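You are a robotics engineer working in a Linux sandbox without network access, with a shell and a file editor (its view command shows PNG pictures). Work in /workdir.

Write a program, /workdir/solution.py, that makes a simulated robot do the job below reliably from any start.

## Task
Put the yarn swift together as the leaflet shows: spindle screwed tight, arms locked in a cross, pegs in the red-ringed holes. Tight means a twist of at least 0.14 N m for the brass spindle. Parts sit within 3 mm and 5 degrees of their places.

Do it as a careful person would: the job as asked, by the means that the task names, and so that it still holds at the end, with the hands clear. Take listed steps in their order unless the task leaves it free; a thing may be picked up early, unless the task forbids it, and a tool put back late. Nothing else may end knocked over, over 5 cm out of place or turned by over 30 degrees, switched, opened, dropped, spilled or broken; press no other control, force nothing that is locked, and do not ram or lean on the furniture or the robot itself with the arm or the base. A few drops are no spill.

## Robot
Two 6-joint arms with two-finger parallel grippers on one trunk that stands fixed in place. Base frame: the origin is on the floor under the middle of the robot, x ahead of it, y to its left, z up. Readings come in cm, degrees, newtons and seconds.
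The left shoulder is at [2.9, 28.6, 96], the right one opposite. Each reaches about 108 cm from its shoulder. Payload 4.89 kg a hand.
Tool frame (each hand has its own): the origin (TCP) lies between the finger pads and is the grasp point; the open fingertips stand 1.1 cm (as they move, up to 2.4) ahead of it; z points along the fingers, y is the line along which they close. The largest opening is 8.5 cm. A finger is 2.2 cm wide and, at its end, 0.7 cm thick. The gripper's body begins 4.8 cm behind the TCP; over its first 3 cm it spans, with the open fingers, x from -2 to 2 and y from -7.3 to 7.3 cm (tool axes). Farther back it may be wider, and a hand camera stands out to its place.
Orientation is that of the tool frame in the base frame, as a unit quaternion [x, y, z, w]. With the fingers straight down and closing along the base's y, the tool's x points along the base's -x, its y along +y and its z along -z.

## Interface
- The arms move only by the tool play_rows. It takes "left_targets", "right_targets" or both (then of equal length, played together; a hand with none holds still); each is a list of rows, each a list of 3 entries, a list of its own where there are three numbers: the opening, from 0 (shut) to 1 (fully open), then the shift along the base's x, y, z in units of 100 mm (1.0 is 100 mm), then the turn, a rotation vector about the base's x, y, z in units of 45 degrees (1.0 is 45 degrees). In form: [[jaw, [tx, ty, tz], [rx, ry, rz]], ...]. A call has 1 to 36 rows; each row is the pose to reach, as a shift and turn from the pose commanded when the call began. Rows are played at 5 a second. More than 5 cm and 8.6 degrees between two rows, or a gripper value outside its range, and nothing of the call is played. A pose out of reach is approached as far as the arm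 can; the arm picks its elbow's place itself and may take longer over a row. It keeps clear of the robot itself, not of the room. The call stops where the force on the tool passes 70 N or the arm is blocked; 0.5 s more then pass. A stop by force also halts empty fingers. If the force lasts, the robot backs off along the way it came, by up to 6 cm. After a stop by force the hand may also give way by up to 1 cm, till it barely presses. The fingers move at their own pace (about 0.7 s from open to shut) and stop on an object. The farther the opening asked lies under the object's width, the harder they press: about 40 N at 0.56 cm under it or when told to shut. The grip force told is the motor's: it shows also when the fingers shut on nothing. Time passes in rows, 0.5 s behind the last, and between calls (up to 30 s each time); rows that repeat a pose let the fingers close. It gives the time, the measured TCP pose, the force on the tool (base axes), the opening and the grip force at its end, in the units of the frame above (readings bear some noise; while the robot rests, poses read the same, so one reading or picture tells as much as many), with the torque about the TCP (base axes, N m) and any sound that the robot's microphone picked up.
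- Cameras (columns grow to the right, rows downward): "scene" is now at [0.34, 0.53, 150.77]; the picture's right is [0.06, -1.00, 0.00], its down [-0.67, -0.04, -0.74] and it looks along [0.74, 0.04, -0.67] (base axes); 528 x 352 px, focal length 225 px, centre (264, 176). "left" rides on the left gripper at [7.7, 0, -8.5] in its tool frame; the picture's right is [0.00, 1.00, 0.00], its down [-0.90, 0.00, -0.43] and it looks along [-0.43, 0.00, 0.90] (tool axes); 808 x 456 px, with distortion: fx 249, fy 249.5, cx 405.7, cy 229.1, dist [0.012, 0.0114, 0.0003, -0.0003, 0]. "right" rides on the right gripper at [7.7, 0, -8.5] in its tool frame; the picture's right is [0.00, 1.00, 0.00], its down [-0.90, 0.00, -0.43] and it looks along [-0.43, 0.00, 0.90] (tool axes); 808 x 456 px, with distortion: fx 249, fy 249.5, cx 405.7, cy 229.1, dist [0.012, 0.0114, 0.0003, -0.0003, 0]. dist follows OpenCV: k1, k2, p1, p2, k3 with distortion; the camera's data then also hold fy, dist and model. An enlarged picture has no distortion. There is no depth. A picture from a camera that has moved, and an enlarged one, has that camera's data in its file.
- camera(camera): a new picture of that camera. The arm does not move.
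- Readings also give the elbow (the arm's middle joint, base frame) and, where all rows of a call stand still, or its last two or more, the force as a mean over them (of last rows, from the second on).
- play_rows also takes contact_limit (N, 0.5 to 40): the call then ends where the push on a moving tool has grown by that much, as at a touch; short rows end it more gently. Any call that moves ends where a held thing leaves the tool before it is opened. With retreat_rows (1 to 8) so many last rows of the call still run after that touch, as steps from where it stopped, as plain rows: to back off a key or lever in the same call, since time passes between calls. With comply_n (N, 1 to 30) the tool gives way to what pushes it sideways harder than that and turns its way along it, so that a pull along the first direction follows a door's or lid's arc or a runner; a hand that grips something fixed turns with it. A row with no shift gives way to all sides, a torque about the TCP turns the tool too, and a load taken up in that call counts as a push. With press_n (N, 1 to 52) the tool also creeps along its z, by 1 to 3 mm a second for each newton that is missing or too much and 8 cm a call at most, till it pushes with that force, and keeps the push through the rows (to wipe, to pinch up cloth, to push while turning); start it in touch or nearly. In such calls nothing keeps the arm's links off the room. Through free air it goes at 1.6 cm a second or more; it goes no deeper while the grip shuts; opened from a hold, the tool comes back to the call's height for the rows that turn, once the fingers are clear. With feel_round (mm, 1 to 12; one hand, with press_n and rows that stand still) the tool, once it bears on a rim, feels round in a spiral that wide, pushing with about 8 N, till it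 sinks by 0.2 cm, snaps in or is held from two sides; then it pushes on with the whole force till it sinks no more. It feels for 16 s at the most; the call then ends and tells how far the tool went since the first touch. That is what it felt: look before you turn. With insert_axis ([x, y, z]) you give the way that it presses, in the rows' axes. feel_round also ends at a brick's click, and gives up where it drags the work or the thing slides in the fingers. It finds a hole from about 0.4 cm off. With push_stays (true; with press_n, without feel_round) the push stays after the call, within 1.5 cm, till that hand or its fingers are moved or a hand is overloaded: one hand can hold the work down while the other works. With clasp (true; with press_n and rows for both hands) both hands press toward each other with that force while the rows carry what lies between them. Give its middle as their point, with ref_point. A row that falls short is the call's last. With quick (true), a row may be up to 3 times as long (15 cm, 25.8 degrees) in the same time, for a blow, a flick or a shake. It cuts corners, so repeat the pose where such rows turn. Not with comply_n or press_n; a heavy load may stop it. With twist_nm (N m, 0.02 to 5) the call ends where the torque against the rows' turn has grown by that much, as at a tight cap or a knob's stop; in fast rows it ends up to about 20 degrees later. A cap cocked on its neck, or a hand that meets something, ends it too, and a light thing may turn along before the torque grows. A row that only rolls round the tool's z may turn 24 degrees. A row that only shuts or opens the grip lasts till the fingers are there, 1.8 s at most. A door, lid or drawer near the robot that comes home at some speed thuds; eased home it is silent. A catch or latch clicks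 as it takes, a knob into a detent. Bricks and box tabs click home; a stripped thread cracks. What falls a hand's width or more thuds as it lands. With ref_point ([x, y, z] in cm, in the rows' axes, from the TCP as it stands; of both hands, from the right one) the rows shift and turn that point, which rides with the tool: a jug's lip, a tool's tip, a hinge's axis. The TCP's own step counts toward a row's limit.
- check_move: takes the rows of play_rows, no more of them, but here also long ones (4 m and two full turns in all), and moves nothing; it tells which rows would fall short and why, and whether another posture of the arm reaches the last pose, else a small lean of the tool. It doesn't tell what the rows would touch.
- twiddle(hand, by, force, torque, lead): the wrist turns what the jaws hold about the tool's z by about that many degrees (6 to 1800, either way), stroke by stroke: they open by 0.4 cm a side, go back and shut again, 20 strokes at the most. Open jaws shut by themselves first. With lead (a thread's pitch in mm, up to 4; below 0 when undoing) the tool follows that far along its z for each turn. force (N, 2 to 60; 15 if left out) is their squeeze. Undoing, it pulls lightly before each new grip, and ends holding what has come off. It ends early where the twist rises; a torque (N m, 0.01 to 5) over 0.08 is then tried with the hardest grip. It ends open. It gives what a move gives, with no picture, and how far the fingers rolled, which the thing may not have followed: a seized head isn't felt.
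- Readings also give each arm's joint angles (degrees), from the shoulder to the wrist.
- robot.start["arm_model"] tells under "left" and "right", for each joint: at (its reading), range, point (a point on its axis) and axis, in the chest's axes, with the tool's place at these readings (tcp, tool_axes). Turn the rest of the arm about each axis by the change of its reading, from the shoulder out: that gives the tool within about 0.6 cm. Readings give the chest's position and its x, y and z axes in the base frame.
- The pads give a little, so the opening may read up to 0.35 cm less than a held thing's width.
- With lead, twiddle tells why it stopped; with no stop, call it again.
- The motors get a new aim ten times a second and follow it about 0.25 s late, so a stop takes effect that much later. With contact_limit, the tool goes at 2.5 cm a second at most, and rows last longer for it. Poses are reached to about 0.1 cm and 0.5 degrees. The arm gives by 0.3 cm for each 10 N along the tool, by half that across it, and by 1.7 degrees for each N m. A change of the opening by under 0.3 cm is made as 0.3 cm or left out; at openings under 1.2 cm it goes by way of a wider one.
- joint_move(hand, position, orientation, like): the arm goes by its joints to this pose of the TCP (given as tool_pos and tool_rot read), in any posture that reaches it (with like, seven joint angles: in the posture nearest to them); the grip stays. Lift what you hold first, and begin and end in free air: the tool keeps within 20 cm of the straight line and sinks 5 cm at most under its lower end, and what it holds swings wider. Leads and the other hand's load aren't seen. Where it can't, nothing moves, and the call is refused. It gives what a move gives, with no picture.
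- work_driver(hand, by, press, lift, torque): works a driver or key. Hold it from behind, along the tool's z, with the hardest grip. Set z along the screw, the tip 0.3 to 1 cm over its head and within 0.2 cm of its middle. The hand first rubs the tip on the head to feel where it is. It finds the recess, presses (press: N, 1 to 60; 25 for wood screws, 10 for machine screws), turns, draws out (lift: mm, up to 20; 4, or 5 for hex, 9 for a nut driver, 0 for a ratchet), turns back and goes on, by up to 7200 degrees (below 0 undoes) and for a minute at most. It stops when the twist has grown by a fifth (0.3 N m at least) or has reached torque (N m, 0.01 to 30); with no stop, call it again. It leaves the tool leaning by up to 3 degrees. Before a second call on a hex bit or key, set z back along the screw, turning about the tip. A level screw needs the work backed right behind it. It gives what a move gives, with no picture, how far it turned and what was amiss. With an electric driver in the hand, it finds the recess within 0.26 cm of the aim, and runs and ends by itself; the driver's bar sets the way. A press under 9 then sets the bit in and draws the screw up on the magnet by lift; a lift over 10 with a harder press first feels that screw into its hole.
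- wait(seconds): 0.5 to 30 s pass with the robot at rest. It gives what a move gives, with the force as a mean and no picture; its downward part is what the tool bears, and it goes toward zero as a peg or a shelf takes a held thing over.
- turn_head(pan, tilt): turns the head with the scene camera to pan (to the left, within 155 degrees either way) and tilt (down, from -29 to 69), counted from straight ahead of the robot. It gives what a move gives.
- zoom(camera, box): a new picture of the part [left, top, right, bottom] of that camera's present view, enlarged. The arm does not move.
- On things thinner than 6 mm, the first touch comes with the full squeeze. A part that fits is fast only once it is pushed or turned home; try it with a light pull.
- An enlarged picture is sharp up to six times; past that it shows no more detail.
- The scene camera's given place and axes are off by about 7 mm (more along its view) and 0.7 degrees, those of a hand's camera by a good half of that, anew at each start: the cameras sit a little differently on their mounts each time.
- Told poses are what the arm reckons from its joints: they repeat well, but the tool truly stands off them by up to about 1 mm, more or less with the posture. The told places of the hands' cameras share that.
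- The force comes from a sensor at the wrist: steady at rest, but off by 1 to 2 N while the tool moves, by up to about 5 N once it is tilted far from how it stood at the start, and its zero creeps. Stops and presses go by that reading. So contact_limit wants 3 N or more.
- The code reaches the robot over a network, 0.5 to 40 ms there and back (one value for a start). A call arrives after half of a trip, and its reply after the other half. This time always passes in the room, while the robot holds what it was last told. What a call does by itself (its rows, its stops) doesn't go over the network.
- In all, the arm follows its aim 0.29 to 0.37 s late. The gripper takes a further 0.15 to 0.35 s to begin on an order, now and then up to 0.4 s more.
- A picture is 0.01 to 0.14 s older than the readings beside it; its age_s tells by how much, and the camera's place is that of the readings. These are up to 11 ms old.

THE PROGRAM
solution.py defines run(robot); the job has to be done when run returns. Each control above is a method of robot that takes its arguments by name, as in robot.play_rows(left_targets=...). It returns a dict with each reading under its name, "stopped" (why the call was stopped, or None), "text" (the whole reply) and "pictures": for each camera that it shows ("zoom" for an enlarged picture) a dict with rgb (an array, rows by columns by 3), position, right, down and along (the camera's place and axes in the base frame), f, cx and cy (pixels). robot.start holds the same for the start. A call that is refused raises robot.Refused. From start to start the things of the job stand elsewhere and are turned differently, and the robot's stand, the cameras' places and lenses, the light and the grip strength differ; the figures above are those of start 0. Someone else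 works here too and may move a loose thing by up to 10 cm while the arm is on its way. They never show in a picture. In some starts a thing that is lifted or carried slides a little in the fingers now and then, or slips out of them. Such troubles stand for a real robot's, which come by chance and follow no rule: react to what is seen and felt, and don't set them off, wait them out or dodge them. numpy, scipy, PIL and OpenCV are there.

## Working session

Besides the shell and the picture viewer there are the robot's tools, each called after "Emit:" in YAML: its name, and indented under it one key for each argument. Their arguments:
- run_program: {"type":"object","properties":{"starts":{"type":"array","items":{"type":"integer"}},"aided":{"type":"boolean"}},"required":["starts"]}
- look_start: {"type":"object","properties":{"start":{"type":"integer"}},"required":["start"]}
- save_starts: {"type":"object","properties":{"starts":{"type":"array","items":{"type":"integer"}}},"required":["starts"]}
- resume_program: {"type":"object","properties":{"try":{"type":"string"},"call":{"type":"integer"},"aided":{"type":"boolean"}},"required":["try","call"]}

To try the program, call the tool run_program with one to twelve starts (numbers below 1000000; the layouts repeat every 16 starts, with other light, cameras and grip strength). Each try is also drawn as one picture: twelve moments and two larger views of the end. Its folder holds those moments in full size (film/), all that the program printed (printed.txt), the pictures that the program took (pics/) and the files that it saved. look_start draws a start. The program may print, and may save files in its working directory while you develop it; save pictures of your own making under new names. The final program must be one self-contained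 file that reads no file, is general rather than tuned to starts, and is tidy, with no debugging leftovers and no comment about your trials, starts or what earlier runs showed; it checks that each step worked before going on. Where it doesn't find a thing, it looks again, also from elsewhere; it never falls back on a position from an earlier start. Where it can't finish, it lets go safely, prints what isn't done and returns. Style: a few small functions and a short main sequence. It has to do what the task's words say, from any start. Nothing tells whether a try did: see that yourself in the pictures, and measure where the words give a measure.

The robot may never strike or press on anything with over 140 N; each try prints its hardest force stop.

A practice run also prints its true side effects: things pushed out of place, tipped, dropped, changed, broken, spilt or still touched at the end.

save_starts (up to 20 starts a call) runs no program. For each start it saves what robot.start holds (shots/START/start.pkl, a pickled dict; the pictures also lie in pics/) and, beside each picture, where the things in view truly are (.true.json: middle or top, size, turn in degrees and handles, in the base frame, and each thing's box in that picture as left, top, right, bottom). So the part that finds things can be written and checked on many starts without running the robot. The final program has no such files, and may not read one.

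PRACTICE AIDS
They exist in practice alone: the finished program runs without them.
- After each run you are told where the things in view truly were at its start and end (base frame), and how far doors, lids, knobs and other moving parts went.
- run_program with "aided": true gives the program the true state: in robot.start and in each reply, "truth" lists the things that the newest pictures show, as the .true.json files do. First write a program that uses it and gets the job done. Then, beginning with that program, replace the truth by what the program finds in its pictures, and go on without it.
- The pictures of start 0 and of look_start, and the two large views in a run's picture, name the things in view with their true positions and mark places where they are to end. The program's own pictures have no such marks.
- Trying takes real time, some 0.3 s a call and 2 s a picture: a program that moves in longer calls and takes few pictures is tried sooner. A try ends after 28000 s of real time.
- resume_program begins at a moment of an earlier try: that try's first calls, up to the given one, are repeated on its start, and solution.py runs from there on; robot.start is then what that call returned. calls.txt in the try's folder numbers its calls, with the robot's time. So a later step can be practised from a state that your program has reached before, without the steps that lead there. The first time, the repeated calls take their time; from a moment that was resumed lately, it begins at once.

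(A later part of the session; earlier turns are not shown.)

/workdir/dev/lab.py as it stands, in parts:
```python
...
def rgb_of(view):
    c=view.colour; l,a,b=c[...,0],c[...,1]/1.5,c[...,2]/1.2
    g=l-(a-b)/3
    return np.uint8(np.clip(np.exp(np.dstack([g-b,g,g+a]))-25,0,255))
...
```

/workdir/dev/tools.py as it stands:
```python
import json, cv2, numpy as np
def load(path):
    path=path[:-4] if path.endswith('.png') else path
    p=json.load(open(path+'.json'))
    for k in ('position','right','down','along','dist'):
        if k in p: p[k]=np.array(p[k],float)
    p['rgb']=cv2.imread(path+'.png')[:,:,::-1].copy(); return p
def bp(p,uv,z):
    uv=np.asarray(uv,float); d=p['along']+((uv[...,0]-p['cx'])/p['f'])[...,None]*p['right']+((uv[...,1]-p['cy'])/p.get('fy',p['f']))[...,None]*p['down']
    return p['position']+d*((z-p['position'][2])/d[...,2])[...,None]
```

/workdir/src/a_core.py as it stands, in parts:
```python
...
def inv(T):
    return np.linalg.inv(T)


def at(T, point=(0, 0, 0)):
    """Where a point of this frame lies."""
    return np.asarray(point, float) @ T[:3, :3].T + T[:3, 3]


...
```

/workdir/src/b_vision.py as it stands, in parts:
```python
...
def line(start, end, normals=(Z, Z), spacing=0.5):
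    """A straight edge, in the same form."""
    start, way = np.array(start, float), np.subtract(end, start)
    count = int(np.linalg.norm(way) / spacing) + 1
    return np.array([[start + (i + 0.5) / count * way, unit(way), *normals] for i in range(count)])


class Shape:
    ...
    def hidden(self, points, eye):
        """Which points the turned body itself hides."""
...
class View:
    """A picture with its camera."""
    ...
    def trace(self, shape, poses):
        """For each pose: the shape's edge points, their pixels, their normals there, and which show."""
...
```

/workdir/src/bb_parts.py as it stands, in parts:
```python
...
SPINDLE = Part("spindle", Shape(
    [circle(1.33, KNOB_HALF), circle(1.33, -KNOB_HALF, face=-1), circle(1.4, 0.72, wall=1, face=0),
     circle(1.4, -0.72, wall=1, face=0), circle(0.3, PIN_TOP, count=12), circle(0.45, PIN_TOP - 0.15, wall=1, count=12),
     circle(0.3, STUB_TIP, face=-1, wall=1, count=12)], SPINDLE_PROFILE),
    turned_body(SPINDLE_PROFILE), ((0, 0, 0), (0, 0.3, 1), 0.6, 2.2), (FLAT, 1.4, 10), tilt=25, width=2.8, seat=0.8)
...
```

View /workdir/v/a.png

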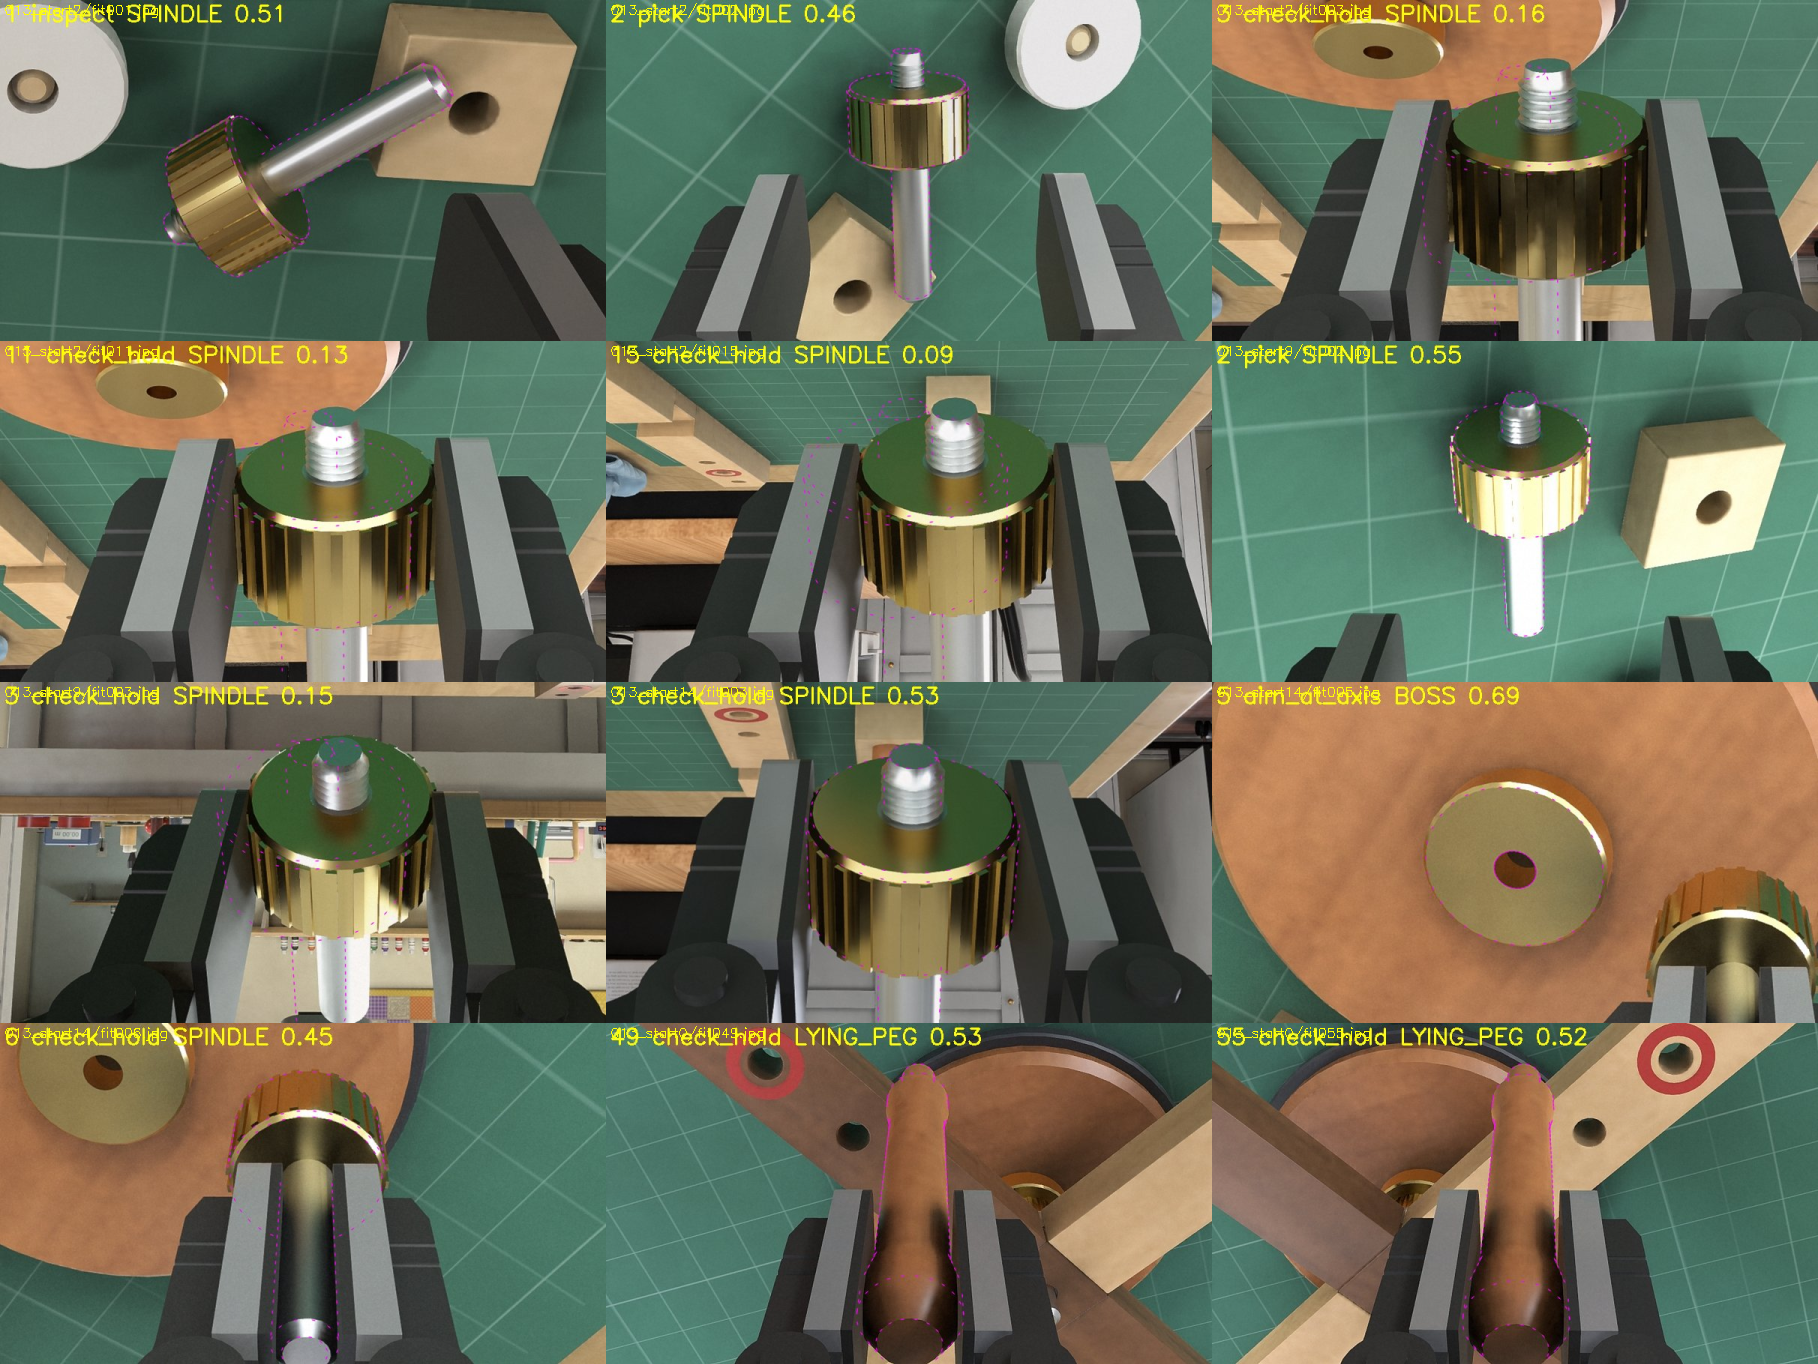

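```bash
cd /workdir/dev; cat > fits.py <<'EOF'
from lab import *
from tools import load
def fits(run):
    d='/workdir/runs/'+run; fs=sorted(glob.glob(d+'/pics/*zoom*.png')); out={}
    with open(d+'/fits.pkl','rb') as f:
        while True:
            try: n,who,name,vs,guess,spread,axes,T,s=pickle.load(f)
            except EOFError: break
            out[n]=dict(n=n,who=who,name=name,vs=vs,guess=guess,spread=spread,axes=axes,T=T,s=s,fs=fs)
    return out
def views_of(F): return [View(load(F['fs'][no-1]),err) for no,err in F['vs']]
def shape_of(F):
    o=globals()[F['name']]; return getattr(o,'shape',o)
def big(view,items,box,k=3):
    img=rgb_of(view); x0,y0,x1,y1=box
    img=cv2.resize(img[y0:y1,x0:x1],None,fx=k,fy=k,interpolation=cv2.INTER_CUBIC)
    for shape,T in items:
        pts,px,nr,sh=(a[0] for a in view.trace(shape,T[None])); sh=sh&~shape.hidden(pts,at(inv(T),at(view.pose)))
        for p,n in zip(px[sh],nr[sh]):
            p=(p-[x0,y0]+0.5)*k-0.5; t=np.array([n[1],-n[0]])*4
            cv2.line(img,tuple(np.int32((p-t)*16)),tuple(np.int32((p+t)*16)),(255,0,255),1,cv2.LINE_AA,4)
    return img
EOF
cat > sp1.py <<'EOF'
from fits import *
F=fits('013_start14'); ims=[]
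v=views_of(F[3])[0]; ims.append(big(v,[(SPINDLE.shape,F[3]['guess'])],(220,40,590,440),2))
ims.append(big(v,[(SPINDLE.shape,F[3]['T'])],(220,40,590,440),2))
v=views_of(F[6])[0]; ims.append(big(v,[(SPINDLE.shape,F[6]['T'])],(220,50,590,450),2))
cv2.imwrite('/workdir/v/a.png',np.hstack(ims))
EOF
python3 sp1.py
```

```text
(no output)
```

View /workdir/v/a.png

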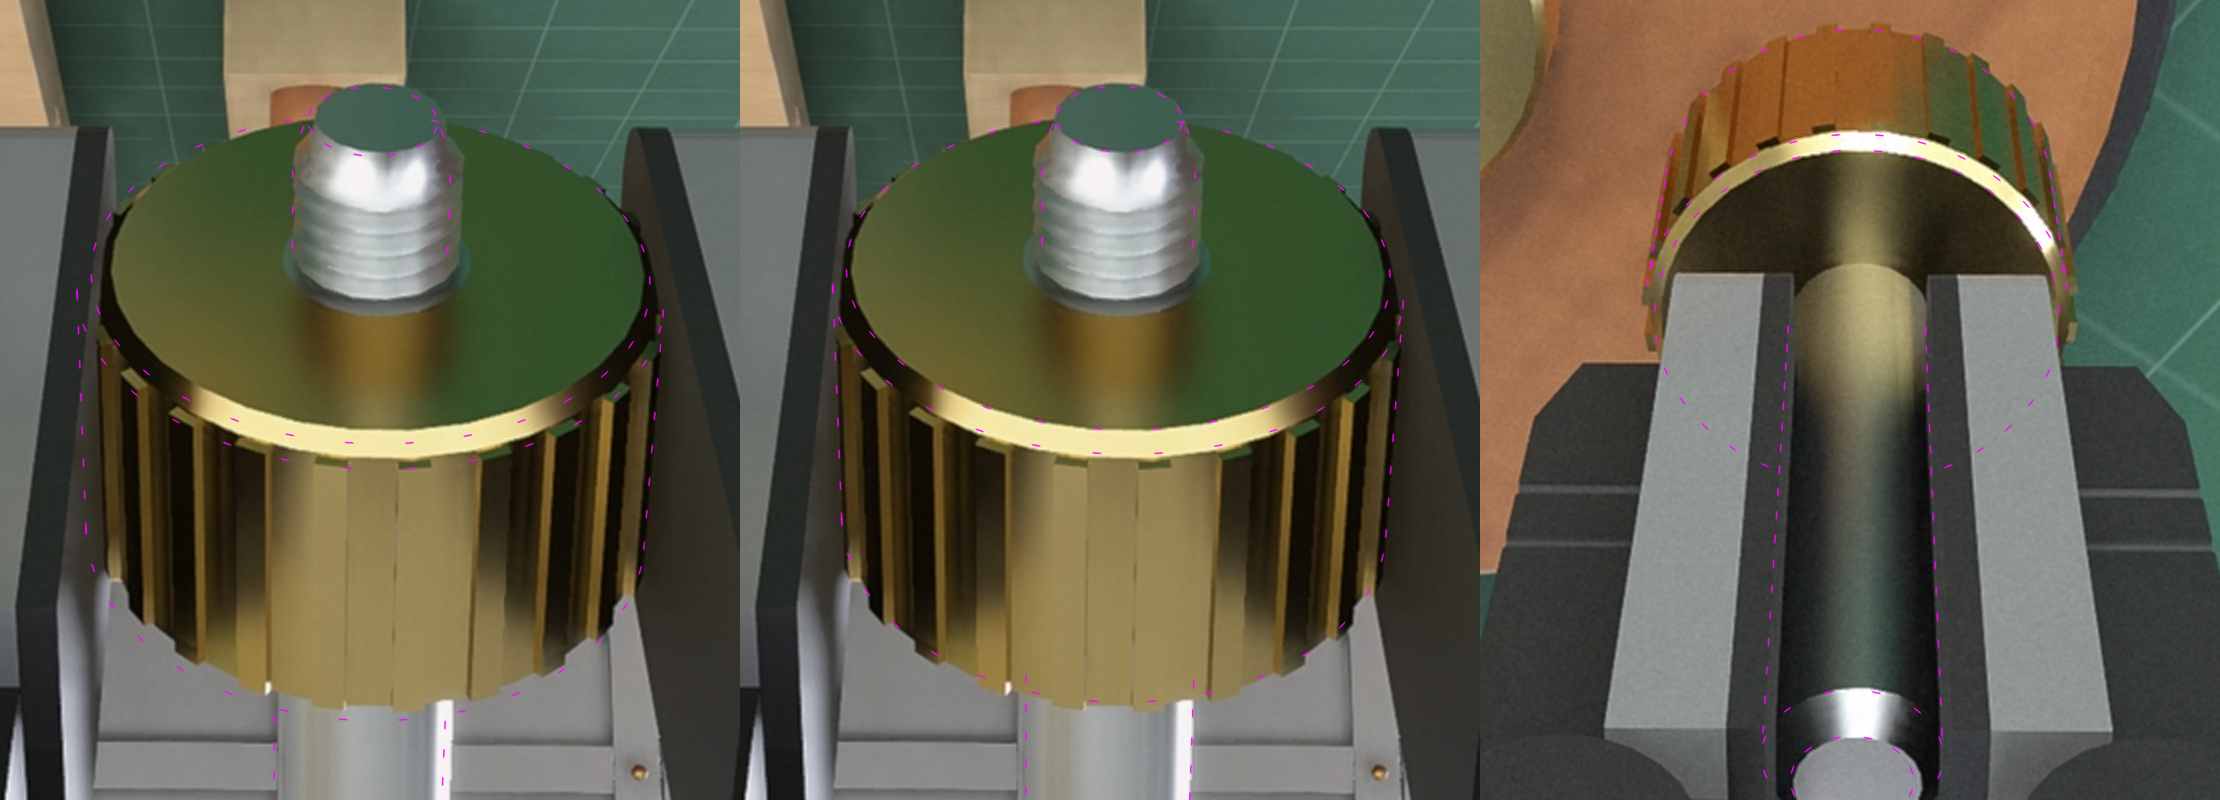

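```bash
cd /workdir && wc -l src/*.py && cat src/a_core.py src/b_vision.py
```

```text
   88 src/a_core.py
  177 src/b_vision.py
  137 src/bb_parts.py
  163 src/c_hand.py
  149 src/d_bench.py
  110 src/e_grips.py
  184 src/f_steps.py
 1008 total
"""Assembles the yarn swift: spindle, bearing ring, pale arm, dark arm, four pegs.

Lengths are in cm and angles in degrees; a pose is a 4 x 4 matrix in the base frame.
"""
from dataclasses import dataclass
from itertools import product

import cv2
import numpy as np
from scipy.optimize import least_squares
from scipy.spatial import cKDTree
from scipy.spatial.distance import cdist
from scipy.spatial.transform import Rotation

X, Y, Z = np.eye(3)
BENCH_GUESS = 75.0  # only aims the first looks; the height is then measured
FULL_OPENING = 8.5
FINGERTIP = 2.35  # ahead of the TCP when the fingers are nearly shut
SEEN = 0.3  # the agreement of edges from which a part counts as seen


class Failed(Exception):
    """A step did not work."""


# ---------------------------------------------------------------- geometry

def unit(v):
    return v / (np.linalg.norm(v, axis=-1, keepdims=True) + 1e-12)


def pose(shift=(0, 0, 0), turn=(0, 0, 0)):
    """The pose (or poses) with this shift and this rotation vector."""
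    shift, turn = np.broadcast_arrays(np.asarray(shift, float), np.asarray(turn, float))
    T = np.zeros(shift.shape[:-1] + (4, 4))
    T[..., :3, :3] = Rotation.from_rotvec(np.radians(turn)).as_matrix()
    T[..., :3, 3], T[..., 3, 3] = shift, 1
    return T


def frame(origin, z, x):
    """The pose with this z axis and its x axis as near to x as can be."""
    z = unit(z)
    y = unit(np.cross(z, x))
    return np.vstack([np.c_[np.cross(y, z), y, z, origin], [0, 0, 0, 1]])


def inv(T):
    return np.linalg.inv(T)


def at(T, point=(0, 0, 0)):
    """Where a point of this frame lies."""
    return np.asarray(point, float) @ T[:3, :3].T + T[:3, 3]


def turned(T, turn, about):
    return pose(about, turn) @ pose(-about) @ T


def raised(T, by):
    return pose(by * Z) @ T


def turn_between(A, B):
    return np.degrees(Rotation.from_matrix(B[:3, :3] @ A[:3, :3].T).as_rotvec())


def heading(angle):
    return np.array([np.cos(np.radians(angle)), np.sin(np.radians(angle)), 0])


def bearing(v):
    return np.degrees(np.arctan2(v[1], v[0]))


def wrapped(angle, period=360):
    return (angle + period / 2) % period - period / 2


def angle_between(a, b):
    return np.degrees(np.arccos(np.clip(unit(a) @ unit(b), -1, 1)))


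def gap(a, b):
    """The level distance between two points."""
    return np.hypot(*(a - b)[:2])


# ---------------------------------------------------------------- fitting edge models to pictures

def circle(radius, z, x=0.0, face=1, wall=0, count=32):
    """A rim about z as rows of point, tangent and the normals of the two faces that meet there."""
    out = np.array([heading(a) for a in (np.arange(count) + 0.5) * 360 / count])
    normals = [n for n in (0 * out + face * Z, wall * out) if n.any()]
    return np.stack([radius * out + [x, 0, z], np.cross(Z, out), normals[0], normals[-1]], 1)


def line(start, end, normals=(Z, Z), spacing=0.5):
    """A straight edge, in the same form."""
    start, way = np.array(start, float), np.subtract(end, start)
    count = int(np.linalg.norm(way) / spacing) + 1
    return np.array([[start + (i + 0.5) / count * way, unit(way), *normals] for i in range(count)])


class Shape:
    """The edges of a part: its creases, and the outline of its turned profile of (z, radius)."""

    def __init__(self, creases, profile=None, spacing=0.2):
        self.creases, self.profile = np.concatenate(creases), profile
        if profile:
            self.profile = np.transpose(profile)
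            z = np.arange(profile[0][0] + spacing / 2, profile[-1][0], spacing)
            slope = (np.interp(z + 0.05, *self.profile) - np.interp(z - 0.05, *self.profile)) / 0.1
            self.sides = np.array([(a, np.interp(a, *self.profile), b, side)
                                   for a, b in zip(z, slope) if abs(b) < 0.9 for side in (1, -1)]).T

    def edges(self, eye):
        """Points, tangents and visibility of the edges from these eye points (in the part's frame)."""
        points, tangents = (np.broadcast_to(self.creases[:, i], (len(eye), len(self.creases), 3)) for i in (0, 1))
        sight = eye[:, None] - points
        visible = np.maximum(*(np.einsum("hni,ni->hn", sight, self.creases[:, i]) for i in (2, 3))) > 0
        if self.profile is None:
            return points, tangents, visible
        z, radius, slope, side = self.sides
        level = eye * [1, 1, 0]
        cos = (radius + slope * (eye[:, 2:] - z)) / (np.linalg.norm(level, axis=1, keepdims=True) + 1e-9)
        sin = side * np.sqrt(np.maximum(1 - cos ** 2, 0))
        out = cos[..., None] * unit(level)[:, None] + sin[..., None] * np.cross(Z, unit(level))[:, None]
        outline = radius[:, None] * out + z[:, None] * Z, slope[:, None] * out + Z, np.abs(cos) < 0.95
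        return [np.concatenate(pair, 1) for pair in zip((points, tangents, visible), outline)]

    def hidden(self, points, eye):
        """Which points the turned body itself hides."""
        if self.profile is None:
            return np.zeros(len(points), bool)
        rays = points[:, None] + np.arange(0.2, 10, 0.2)[:, None] * unit(eye - points)[:, None]
        body = np.interp(rays[..., 2], *self.profile, left=0, right=0)
        return (np.hypot(rays[..., 0], rays[..., 1]) < body - 0.03).any(1)


class View:
    """A picture with its camera."""

    def __init__(self, picture, mount_error):
        self.told = camera_pose(picture)
        self.pose = self.told @ mount_error
        self.focal = np.array([picture["f"], picture.get("fy", picture["f"])])
        self.centre = np.array([picture["cx"], picture["cy"]]) - 0.5
        self.size = np.array(picture["rgb"].shape[1::-1])
        red, green, blue = np.log(np.float32(picture["rgb"]) + 25).transpose(2, 0, 1)
        self.colour = np.dstack([(red + green + blue) / 3, 1.5 * (red - green), 1.2 * (green - blue)])
        self.smooth = cv2.GaussianBlur(self.colour, (0, 0), 0.9)
        self.fields = {}

    def project(self, points):
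        seen = at(inv(self.pose), points)
        return seen[..., :2] / np.maximum(seen[..., 2:], 0.1) * self.focal + self.centre

    def inside(self, pixels):
        return ((pixels > 3) & (pixels < self.size - 4)).all(-1)

    def sample(self, pixels):
        """Brightness, red over green and green over blue at a two-way array of pixels."""
        return cv2.remap(self.smooth, np.float32(pixels), None, cv2.INTER_LINEAR, borderMode=cv2.BORDER_REPLICATE)

    def scale(self, point):
        """Pixels to the cm near a point."""
        return self.focal[0] / max(at(inv(self.pose), point)[2], 5)

    def field(self, level):
        """Edge directions (as doubled angles, of length 0 to 1) in the picture shrunk that many times."""
        if level not in self.fields:
            small = cv2.resize(self.colour, None, fx=1 / level, fy=1 / level, interpolation=cv2.INTER_AREA)
            small = cv2.GaussianBlur(small, (0, 0), 0.8)
            slope = (cv2.Sobel(small, cv2.CV_32F, 1, 0) + 1j * cv2.Sobel(small, cv2.CV_32F, 0, 1)) / 8
            field = (slope ** 2).sum(2) / ((np.abs(slope) ** 2).sum(2) + 0.035 ** 2)
            self.fields[level] = cv2.GaussianBlur(np.dstack([field.real, field.imag]), (0, 0), 0.7) @ [1, 1j]
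        return self.fields[level]

    def trace(self, shape, poses):
        """For each pose: the shape's edge points, their pixels, their normals there, and which show."""
        back = inv(poses)
        points, tangents, visible = shape.edges(back[:, :3, :3] @ at(self.pose) + back[:, :3, 3])
        placed = inv(self.pose) @ poses
        seen = points @ placed[:, :3, :3].transpose(0, 2, 1) + placed[:, None, :3, 3]
        ways = tangents @ placed[:, :3, :3].transpose(0, 2, 1)
        flat = seen[..., :2] / np.maximum(seen[..., 2:], 0.1)
        pixels = flat * self.focal + self.centre
        normals = unit(ways[..., :2] - flat * ways[..., 2:])[..., ::-1] * [1, -1]
        return points, pixels, normals, visible & self.inside(pixels)

    def match(self, shape, poses, tolerance):
        """For each pose: the summed agreement of the picture's edges with the shape's, and their number."""
        _, pixels, normals, shown = self.trace(shape, poses)
        level = int(np.clip(round(tolerance * self.scale(np.median(poses[:, :3, 3], 0))), 1, 24))
        field = self.field(level)
        cells = np.clip((pixels + 0.5) / level, 0, np.array(field.shape[::-1]) - 1).astype(int)
        agreement = (field[cells[..., 1], cells[..., 0]] * (normals @ [1, -1j]) ** 2).real
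        return np.array([(agreement * shown).sum(1), shown.sum(1)])

    def measure(self, shape, T, reach):
        """Finds the picture's edge across each shown model edge, within that many pixels."""
        points, pixels, normals, shown = (a[0] for a in self.trace(shape, T[None]))
        shown = shown & ~shape.hidden(points, at(inv(T), at(self.pose)))
        points, pixels, normals = points[shown], pixels[shown], normals[shown]
        if not shown.any():
            return points, pixels, normals, np.zeros(0)
        steps = np.arange(-reach - 1, reach + 1.1, 0.5)
        across = pixels[:, None] + steps[:, None] * normals[:, None]
        along = (normals[:, ::-1] * [1, -1])[:, None]
        colours = sum(self.sample(across + k * along) for k in (-1.5, 0, 1.5)) / 3
        slope = np.linalg.norm(colours[:, 2:] - colours[:, :-2], axis=2)
        left, peak, right, steps = slope[:, :-2], slope[:, 1:-1], slope[:, 2:], steps[2:-2]
        merit = peak * (peak >= np.maximum(left, right)) / (1 + (steps / reach) ** 2)
        best = np.arange(len(points)), merit.argmax(1)
        fine = 0.25 * (right - left)[best] / np.maximum((2 * peak - left - right)[best], 1e-6)
        weight = merit[best] ** 2 / (merit[best] ** 2 + 0.012 ** 2)
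        return points, pixels + (steps[best[1]] + np.clip(fine, -0.25, 0.25))[:, None] * normals, normals, weight


def agreement(shape, views, poses, tolerance):
    """How well each pose agrees with the views, from 0 to 1."""
    chunks = np.array_split(poses, len(poses) // 1500 + 1)
    total, count = sum(np.hstack([view.match(shape, chunk, tolerance) for chunk in chunks]) for view in views)
    return total / (count + 0.1 * len(shape.creases) + 10)


def locate(shape, views, guess, spread, axes=None):
    """Fits a shape to views. Returns its pose and how well that agrees with them.

    spread bounds the three shifts and three turns from the guess, in the frame axes.
    """
    views = [view for view in views if view.trace(shape, guess[None])[3].any()]
    if not views:
        return guess, 0.0
    axes = pose(at(guess)) if axes is None else axes
    spread, rng = np.array(spread, float), np.random.default_rng(0)

    def moved(change):
        return axes @ pose(change[..., :3], change[..., 3:]) @ inv(axes) @ guess

    changes, width = rng.uniform(-1, 1, (3000, 6)) * spread, spread / 4
    for tolerance in np.geomspace(max(spread[:3].max() / 7, 0.06), 0.03, 5):
        best = changes[np.argsort(-agreement(shape, views, moved(changes), tolerance))[:25]]
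        scatter = rng.normal(size=(800, 6)) * width * rng.uniform(0.1, 1, (800, 1))
        changes, width = np.clip(np.r_[best, np.repeat(best, 32, 0) + scatter], -spread, spread), width / 1.8
    change = best[0]
    for reach in (6, 4, 3, 2.5, 2.5):
        found = [view.measure(shape, moved(change), reach) for view in views]
        weights = np.concatenate([f[3] for f in found])
        if len(weights) < 15:
            return guess, 0.0

        def misses(c):
            return np.concatenate([((v.project(at(moved(c), f[0])) - f[1]) * f[2]).sum(1) for v, f in zip(views, found)])

        for _ in range(4):
            miss = misses(change)
            slopes = np.transpose([misses(change + 1e-4 * e) - miss for e in np.diag(spread)]) / 1e-4
            trust = slopes.T * weights / (1 + (4 * miss / reach) ** 2)
            pull = 9 * change / np.maximum(spread, 1e-9)
            change = change - spread * np.linalg.solve(trust @ slopes + 9 * np.eye(6), trust @ miss + pull)
    return moved(change), agreement(shape, views, moved(change)[None], 0.05)[0]
```

```bash
cd /workdir && cat src/bb_parts.py src/c_hand.py
```

```text
# ---------------------------------------------------------------- the parts

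ARM_HALF, RED_HOLE = np.array([18.0, 1.6, 0.9]), 12.5
PEG_TIP, PEG_HEAD, PEG_TOP = -1.6, 7.65, 8.5
STUB_TIP, KNOB_HALF, PIN_TOP = -1.6, 0.8, 4.6
BOSS_HEIGHT = 3.0
SPINDLE_PROFILE = [(STUB_TIP, 0.3), (-1.4, 0.37), (-0.81, 0.37), (-0.8, 1.4), (0.8, 1.4), (0.81, 0.45), (4.45, 0.45),
                   (PIN_TOP, 0.3)]
PEG_PROFILE = [(PEG_TIP, 0.35), (-1.5, 0.44), (-0.01, 0.44), (0, 0.79), (0.6, 0.79), (1.25, 0.67), (6.65, 0.67),
               (7.35, 0.84), (7.95, 0.84), (PEG_TOP, 0.5)]


def turned_body(profile):
    """Points on a turned profile of (z, radius)."""
    heights, radii = np.transpose(profile)
    heights = np.union1d(heights, np.arange(heights[0], heights[-1], 1.0))
    return np.concatenate([circle(r, z, count=int(8 * r) + 5)[:, 0]
                           for z, r in zip(heights, np.interp(heights, *np.transpose(profile)))])


def box_body(half):
    return np.array(list(product(*(np.linspace(-h, h, int(2 * h) + 1) for h in half))))


def red_ring(x, z):
    return [circle(radius, z, x, count=count) for radius, count in ((0.51, 16), (0.75, 16), (1.15, 20))]


def arm_shape(notch_up):
    length, side, top = ARM_HALF
    floor, notch = 0 if notch_up else top, 1.65
    creases = [circle(0.5, floor, count=40)]
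    for s in (1, -1):
        creases += [circle(0.51, top, s * x, count=12) for x in (9, 16)] + red_ring(s * RED_HOLE, top)
        creases += [line((s * notch, y, top), (s * length, y, top), spacing=0.6) for y in (side, -side)]
        creases += [line((-notch, s * side, floor), (notch, s * side, floor), spacing=0.3),
                    line((s * length, -side, top), (s * length, side, top))]
        if notch_up:
            creases.append(line((s * notch, -side, top), (s * notch, side, top)))
    return Shape(creases)


@dataclass(eq=False)
class Part:
    """A kind of part, in a frame whose z points up once it is fitted."""

    name: str
    shape: Shape
    body: np.ndarray  # points on its surface
    spot: tuple  # a point that stands out, weights of View.sample's channels, a radius on it and one beside it
    rest: tuple  # how it lies about: turn, height of the origin, step in which to try its heading
    tilt: float = 5.0  # how far it may lean as it rests
    width: float = 0.0  # between the fingers
    seat: float = 0.0  # height of the origin over the boss, once fitted


UP, FLAT = (0, 0, 0), (0, 90, 0)
BOSS, BOSS_HOLE = Shape([circle(0.43, 0), circle(1.82, 0)]), Shape([circle(0.43, 0, count=48)])
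RED_RING = Shape(red_ring(0, 0) * 2)
FOOT = Part("foot", Shape([circle(0.43, 0), circle(1.82, 0), circle(6.65, -1, count=48), circle(7.14, -1.42, count=48)]),
            turned_body([(-2, 7.2), (-1, 6.7), (-0.99, 4.5), (0, 1.8)]), ((0, 0, -1), (0, 1, 0), 5, 9),
            (UP, BOSS_HEIGHT, 360), tilt=0)
BLOCK = Part("block", Shape([circle(0.43, 0.7, count=16)] + [
    line(2.33 * heading(a) + 0.7 * Z, 2.33 * heading(a + 90) + 0.7 * Z, spacing=0.25) for a in (45, 135, 225, 315)]),
    box_body((1.65, 1.65, 0.7)), ((0, 0, 0.7), (1, 1, 0), 1.2, 2.8), (UP, 0.7, 6), tilt=0)
SPINDLE = Part("spindle", Shape(
    [circle(1.33, KNOB_HALF), circle(1.33, -KNOB_HALF, face=-1), circle(1.4, 0.72, wall=1, face=0),
     circle(1.4, -0.72, wall=1, face=0), circle(0.3, PIN_TOP, count=12), circle(0.45, PIN_TOP - 0.15, wall=1, count=12),
     circle(0.3, STUB_TIP, face=-1, wall=1, count=12)], SPINDLE_PROFILE),
    turned_body(SPINDLE_PROFILE), ((0, 0, 0), (0, 0.3, 1), 0.6, 2.2), (FLAT, 1.4, 10), tilt=25, width=2.8, seat=0.8)
RING = Part("bearing ring", Shape(
    [circle(0.48, 0.4), circle(1.72, 0.4), circle(1.8, 0.32, wall=1), circle(1.8, -0.33, face=0, wall=1)]),
    turned_body([(-0.4, 1.8), (0.4, 1.8)]), ((0, 0, 0.4), (1, 0, -1), 1.2, 2.6), (UP, 1.0, 360),
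    tilt=10, width=3.6, seat=2.0)
PALE, DARK = (Part(name, arm_shape(notch_up), box_body(ARM_HALF), ((RED_HOLE, 0, ARM_HALF[2]), (0, 1, -1), 0.95, 1.4),
                   (UP, ARM_HALF[2], 1.5), width=2 * ARM_HALF[1], seat=3.3)
              for name, notch_up in (("pale arm", True), ("dark arm", False)))
PEG_RIMS = [circle(0.5, PEG_TOP, count=16), circle(0.84, 7.95, wall=1, count=24), circle(0.79, 0, face=-1, wall=1, count=16)]
PEG = Part("peg", Shape(PEG_RIMS, PEG_PROFILE[3:]), turned_body(PEG_PROFILE), (PEG_HEAD * Z, (0, 1, 0.7), 0.45, 1.4),
           (UP, 1.8, 360), tilt=3, width=1.6, seat=4.2)
LYING_PEG = Part("lying peg", Shape(PEG_RIMS + [circle(0.44, -1.5, face=-1, wall=1, count=12)], PEG_PROFILE), PEG.body,
                 PEG.spot, (FLAT, 0.8, 4), tilt=12, width=1.5, seat=4.2)


# ---------------------------------------------------------------- finding parts

def spots(part, view, height, count=14):
    """The points at this height where the view looks most like the part's spot."""
    x, y, step = *at(view.pose)[:2], 0.2
    grid = np.stack(np.meshgrid(np.arange(x - 20, x + 40, step), np.arange(y - 40, y + 40, step), height), -1)[:, :, 0]
    pixels = view.project(grid)
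    tint = cv2.GaussianBlur(view.sample(pixels) @ np.float32(part.spot[1]), (0, 0), 0.7)
    inner, outer = (np.sort([np.roll(tint, np.round(radius / step * heading(a)[:2]).astype(int), (0, 1))
                             for a in range(0, 360, 30)], 0) for radius in part.spot[2:])
    contrast = cv2.GaussianBlur(inner[:6].mean(0) - outer[3:9].mean(0), (0, 0), 1) * view.inside(pixels)
    peaks = (contrast == cv2.dilate(contrast, np.ones((5, 5)))) & (contrast > 0.03)
    return grid[peaks][np.argsort(-contrast[peaks])[:count]]


def guesses(part, view, floor):
    """Rough poses of a part, one for each of its spots in a view."""
    turn, height, step = part.rest
    turns = pose(turn=np.outer(np.arange(0, 360, step), Z)) @ pose(turn=turn) @ pose(-np.array(part.spot[0]))
    for spot in spots(part, view, floor + height + at(pose(turn=turn), part.spot[0])[2]):
        poses = pose(spot) @ turns
        yield poses[agreement(part.shape, [view], poses, 0.25).argmax()]


def is_pale(views, T):
    """Whether the wood of the arm at T is much lighter than its red rings."""
    rings = np.array([[x * X + r * heading(a) + ARM_HALF[2] * Z for x in (-RED_HOLE, RED_HOLE) for a in range(0, 360, 30)]
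                      for r in (1.4, 0.95)])
    steps = []
    for view in views:
        pixels = view.project(at(T, rings))
        steps += list(np.subtract(*view.sample(pixels)[..., 0])[view.inside(pixels).all(0)])
    return np.median(steps or [0]) > 0.2


def apart(T, others, distance):
    return all(np.linalg.norm(at(T) - at(other)) > distance for other in others)


def search(part, views, floor, count, taken=()):
    """Up to so many poses at which the views show a part, the likeliest first, leaving out taken places."""
    poses = [T for view in views for T in guesses(part, view, floor) if apart(T, taken, 3)]
    if part in (PALE, DARK):
        poses = [T for T in poses if is_pale(views, T) == (part is PALE)]
    fits, found = [], []
    for guess in sorted(poses, key=lambda T: -agreement(part.shape, views, T[None], 0.25)[0]):
        if len(fits) < count + 3 and apart(guess, [T for T, _ in fits], 1.5):
            fits.append(locate(part.shape, views, guess, [0.8, 0.8, 0.8, part.tilt, part.tilt, 5]))
    for T, score in sorted(fits, key=lambda fit: -fit[1]):
        if score > SEEN and apart(T, found, 2.5):
            found.append(T)
    return found[:count]


# ---------------------------------------------------------------- hands

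def camera_pose(picture):
    return frame(picture["position"], np.array(picture["along"]), np.array(picture["right"]))


def hand_boxes(opening):
    """One half of the hand as boxes (low and high corner), from the fingertip back to the camera."""
    w = opening / 2
    return np.array([[(-1.1, w, 0.3), (1.1, w + 0.8, FINGERTIP)], [(-1.1, w, -1.6), (1.1, w + 1.5, 0.3)],
                     [(-2, w, -4.8), (2, w + 3, -1.6)], [(-2, 0, -7.8), (2, 6.3 + w / 4, -4.8)],
                     [(-4, 0, -25), (4, 6.3, -7.8)], [(4, 0, -12.5), (10.5, 2.6, -6.3)]])


def corners(boxes):
    half = np.array([corner for box in boxes for corner in product(*box.T)])
    return np.r_[half, half * [1, -1, 1]]


def clearance(T, opening, points):
    """The room between the hand at a pose and the nearest of some points."""
    seen, boxes = at(inv(T), points), hand_boxes(opening)
    seen = np.c_[seen[:, 0], np.abs(seen[:, 1]), seen[:, 2]][np.linalg.norm(seen, axis=1) < 22, None]
    outside = np.maximum(np.maximum(boxes[:, 0] - seen, seen - boxes[:, 1]), 0)
    return np.sqrt((outside ** 2).sum(2).min(initial=100))


def backed_off(T, by):
    """A tool pose drawn back upwards, in the plane of the finger pads."""
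    return pose(by * unit(Z - T[2, 1] * T[:3, 1])) @ T


class Hand:
    """One arm with its gripper and its camera."""

    UPPER_ARM, FOREARM, OFFSET, WRIST, TOOL = 42.5, 39.2, 13.4, 10.0, 24.2

    def __init__(self, robot, side):
        self.robot, self.side, self.sign = robot, side, 1 if side == "left" else -1
        self.base = np.add(robot.start["chest position"], robot.start["arm_model"][side]["point"][0])
        self.read(robot.start)
        self.jaw = 1.0
        self.lens = robot.start["pictures"][side]
        self.mount, self.mount_error = inv(self.pose) @ camera_pose(self.lens), np.eye(4)
        self.home = self.upright(self.base + [49, -2 * self.sign, 6])
        self.boss_level = None  # the height of the boss as this hand reckons it
        self.part = self.held = self.taken_at = None  # what it holds, its pose in the tool frame, where it was taken

    def read(self, reply):
        self.pose = np.eye(4)
        self.pose[:3, :3] = Rotation.from_quat(reply[self.side + "_tool_rot"]).as_matrix()
        self.pose[:3, 3] = reply[self.side + "_tool_pos"]
        self.width = reply[self.side + "_gripper_width"]
        return reply

    def posture(self, T):
        """The reach to spare, the wrist's roll and the height of the forearm's end at a tool pose."""
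        wrist = at(T, -self.TOOL * Z) - self.base
        swing = np.degrees(np.arcsin(self.OFFSET / max(np.hypot(*wrist[:2]), self.OFFSET)))
        across = heading(bearing(wrist) + self.sign * swing + 90)
        link = unit(np.cross(T[:3, 2], across))
        end = wrist - self.WRIST * link
        spare = self.UPPER_ARM + self.FOREARM - np.linalg.norm(end - (end @ across) * across)
        return spare, bearing([-link @ T[:3, 0], link @ T[:3, 1]]), end[2] + self.base[2]

    def outward(self, point):
        """The level direction in which the arm stretches to get to a point."""
        way = point - self.base
        return heading(bearing(way) + self.sign * np.degrees(self.OFFSET / np.hypot(*way[:2])))

    def upright(self, point, roll=0):
        """Fingers down at a point; with no roll the camera is on the robot's side."""
        return frame(point, -Z, -heading(bearing(self.outward(point)) + roll))

    def drawn_in(self, T, spare=0.5):
        """The pose, drawn towards the shoulder until it is within reach."""
        for _ in range(3):
            T = pose(min(self.posture(T)[0] - spare, 0) * self.outward(at(T))) @ T
        return T

    def route(self, start, end, step=2.5):
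        """Eased poses from one to another, within reach and turning the way that the wrist allows, and their turns."""
        shift, turn = at(end) - at(start), turn_between(start, end)
        for turn in (turn, turn - 360 * unit(turn)):
            count = int(np.hypot(np.linalg.norm(shift) / step, np.linalg.norm(turn) / 5)) + 3
            eased = np.r_[(1 - np.cos(np.linspace(0, np.pi, count))) / 2, 1]
            poses = [self.drawn_in(pose(f * shift) @ turned(start, f * turn, at(start)), 0.2) for f in eased]
            if np.linalg.norm(turn) < 20 or np.abs(np.diff([self.posture(T)[1] for T in poses])).max() < 180:
                break
        return np.array(poses), np.outer(eased, turn)

    def play(self, shifts, turns, **options):
        """Plays shifts and turns from the present pose. Tells whether they were stopped."""
        rows = [[self.jaw, (s / 10).tolist(), (t / 45).tolist()] for s, t in zip(shifts, turns)]
        return bool(self.read(self.robot.play_rows(**{self.side + "_targets": rows}, **options))["stopped"])

    def stay(self, **options):
        return self.play(np.zeros((4, 3)), np.zeros((4, 3)), **options)

    def glide(self, T, step, **options):
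        """Moves to a pose. Tells whether it was stopped."""
        poses, turns = self.route(self.pose, T, step)
        shifts = poses[:, :3, 3]
        shifts[0] = at(self.pose)
        for first in range(0, len(poses) - 1, 36):
            rows = slice(first + 1, first + 37)
            if self.play(shifts[rows] - shifts[first], turns[rows] - turns[first], **options):
                return True
        return False

    def off(self, T):
        return max(np.linalg.norm(at(T) - at(self.pose)), np.linalg.norm(turn_between(self.pose, T)) / 10)

    def go(self, T, within=0.3):
        """Moves through free air, and once more if it ends farther off than that."""
        for _ in range(2):
            if self.off(T) > within and self.glide(T, 2.0 if self.part else 2.8):
                raise Failed(f"the {self.side} hand was stopped on its way")
        if self.off(T) > 0.6:
            raise Failed(f"the {self.side} hand does not get there")

    def touch(self, T, limit=4):
        """Moves slowly, and ends at a touch. Tells how far short it fell."""
        self.glide(T, 0.6, contact_limit=limit)
        return np.linalg.norm(at(T) - at(self.pose))

    def open_to(self, width):
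        self.jaw, self.part = min(width / FULL_OPENING, 1.0), None
        if abs(self.width - width) > 0.3:
            self.stay()

    def grip(self, part, held, width):
        """Shuts the fingers, and makes sure by their width that they hold the part."""
        self.jaw = 0.0
        self.stay()
        if abs(self.width - width) > 0.35:
            self.open_to(max(self.width, width) + 1.2)
            raise Failed(f"the fingers did not close on the {part.name}")
        self.part, self.held = part, held

    def look(self, points):
        """An enlarged picture of these points."""
        lens, size = self.lens, np.array(self.lens["rgb"].shape[1::-1])
        seen = at(inv(self.pose @ self.mount @ self.mount_error), points)
        pixels = seen[:, :2] / np.maximum(seen[:, 2:], 1) * lens["f"] + [lens["cx"], lens["cy"]]
        low, high = (np.clip(p, 0, size * [1, 0.72]) for p in (pixels.min(0) - 15, pixels.max(0) + 15))
        half = size / 2 * np.clip(max((high - low) / size), 1 / 6, 0.8)
        middle = np.clip((low + high) / 2, half, size - half)
        box = [int(v) for v in np.r_[middle - half, middle + half]]
        return View(self.robot.zoom(camera=self.side, box=box)["pictures"]["zoom"], self.mount_error)

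    def check_hold(self):
        """Measures how the part sits in the fingers, where it can slide and pivot between the pads."""
        guess = self.pose @ self.held
        view = self.look(at(guess, self.part.body))
        fits = [locate(self.part.shape, [view], guess, spread, self.pose @ pose(Z))
                for spread in ([0.4, 0.1, 0.4, 0.7, 4, 0.7], [1.5, 0.1, 1.5, 0.7, 25, 0.7])]
        T, score = fits[int(fits[1][1] > fits[0][1] + 0.03)]
        if score < SEEN or self.width < 0.5:
            raise Failed(f"the {self.part.name} does not sit well in the fingers")
        self.held = inv(self.pose) @ T
```

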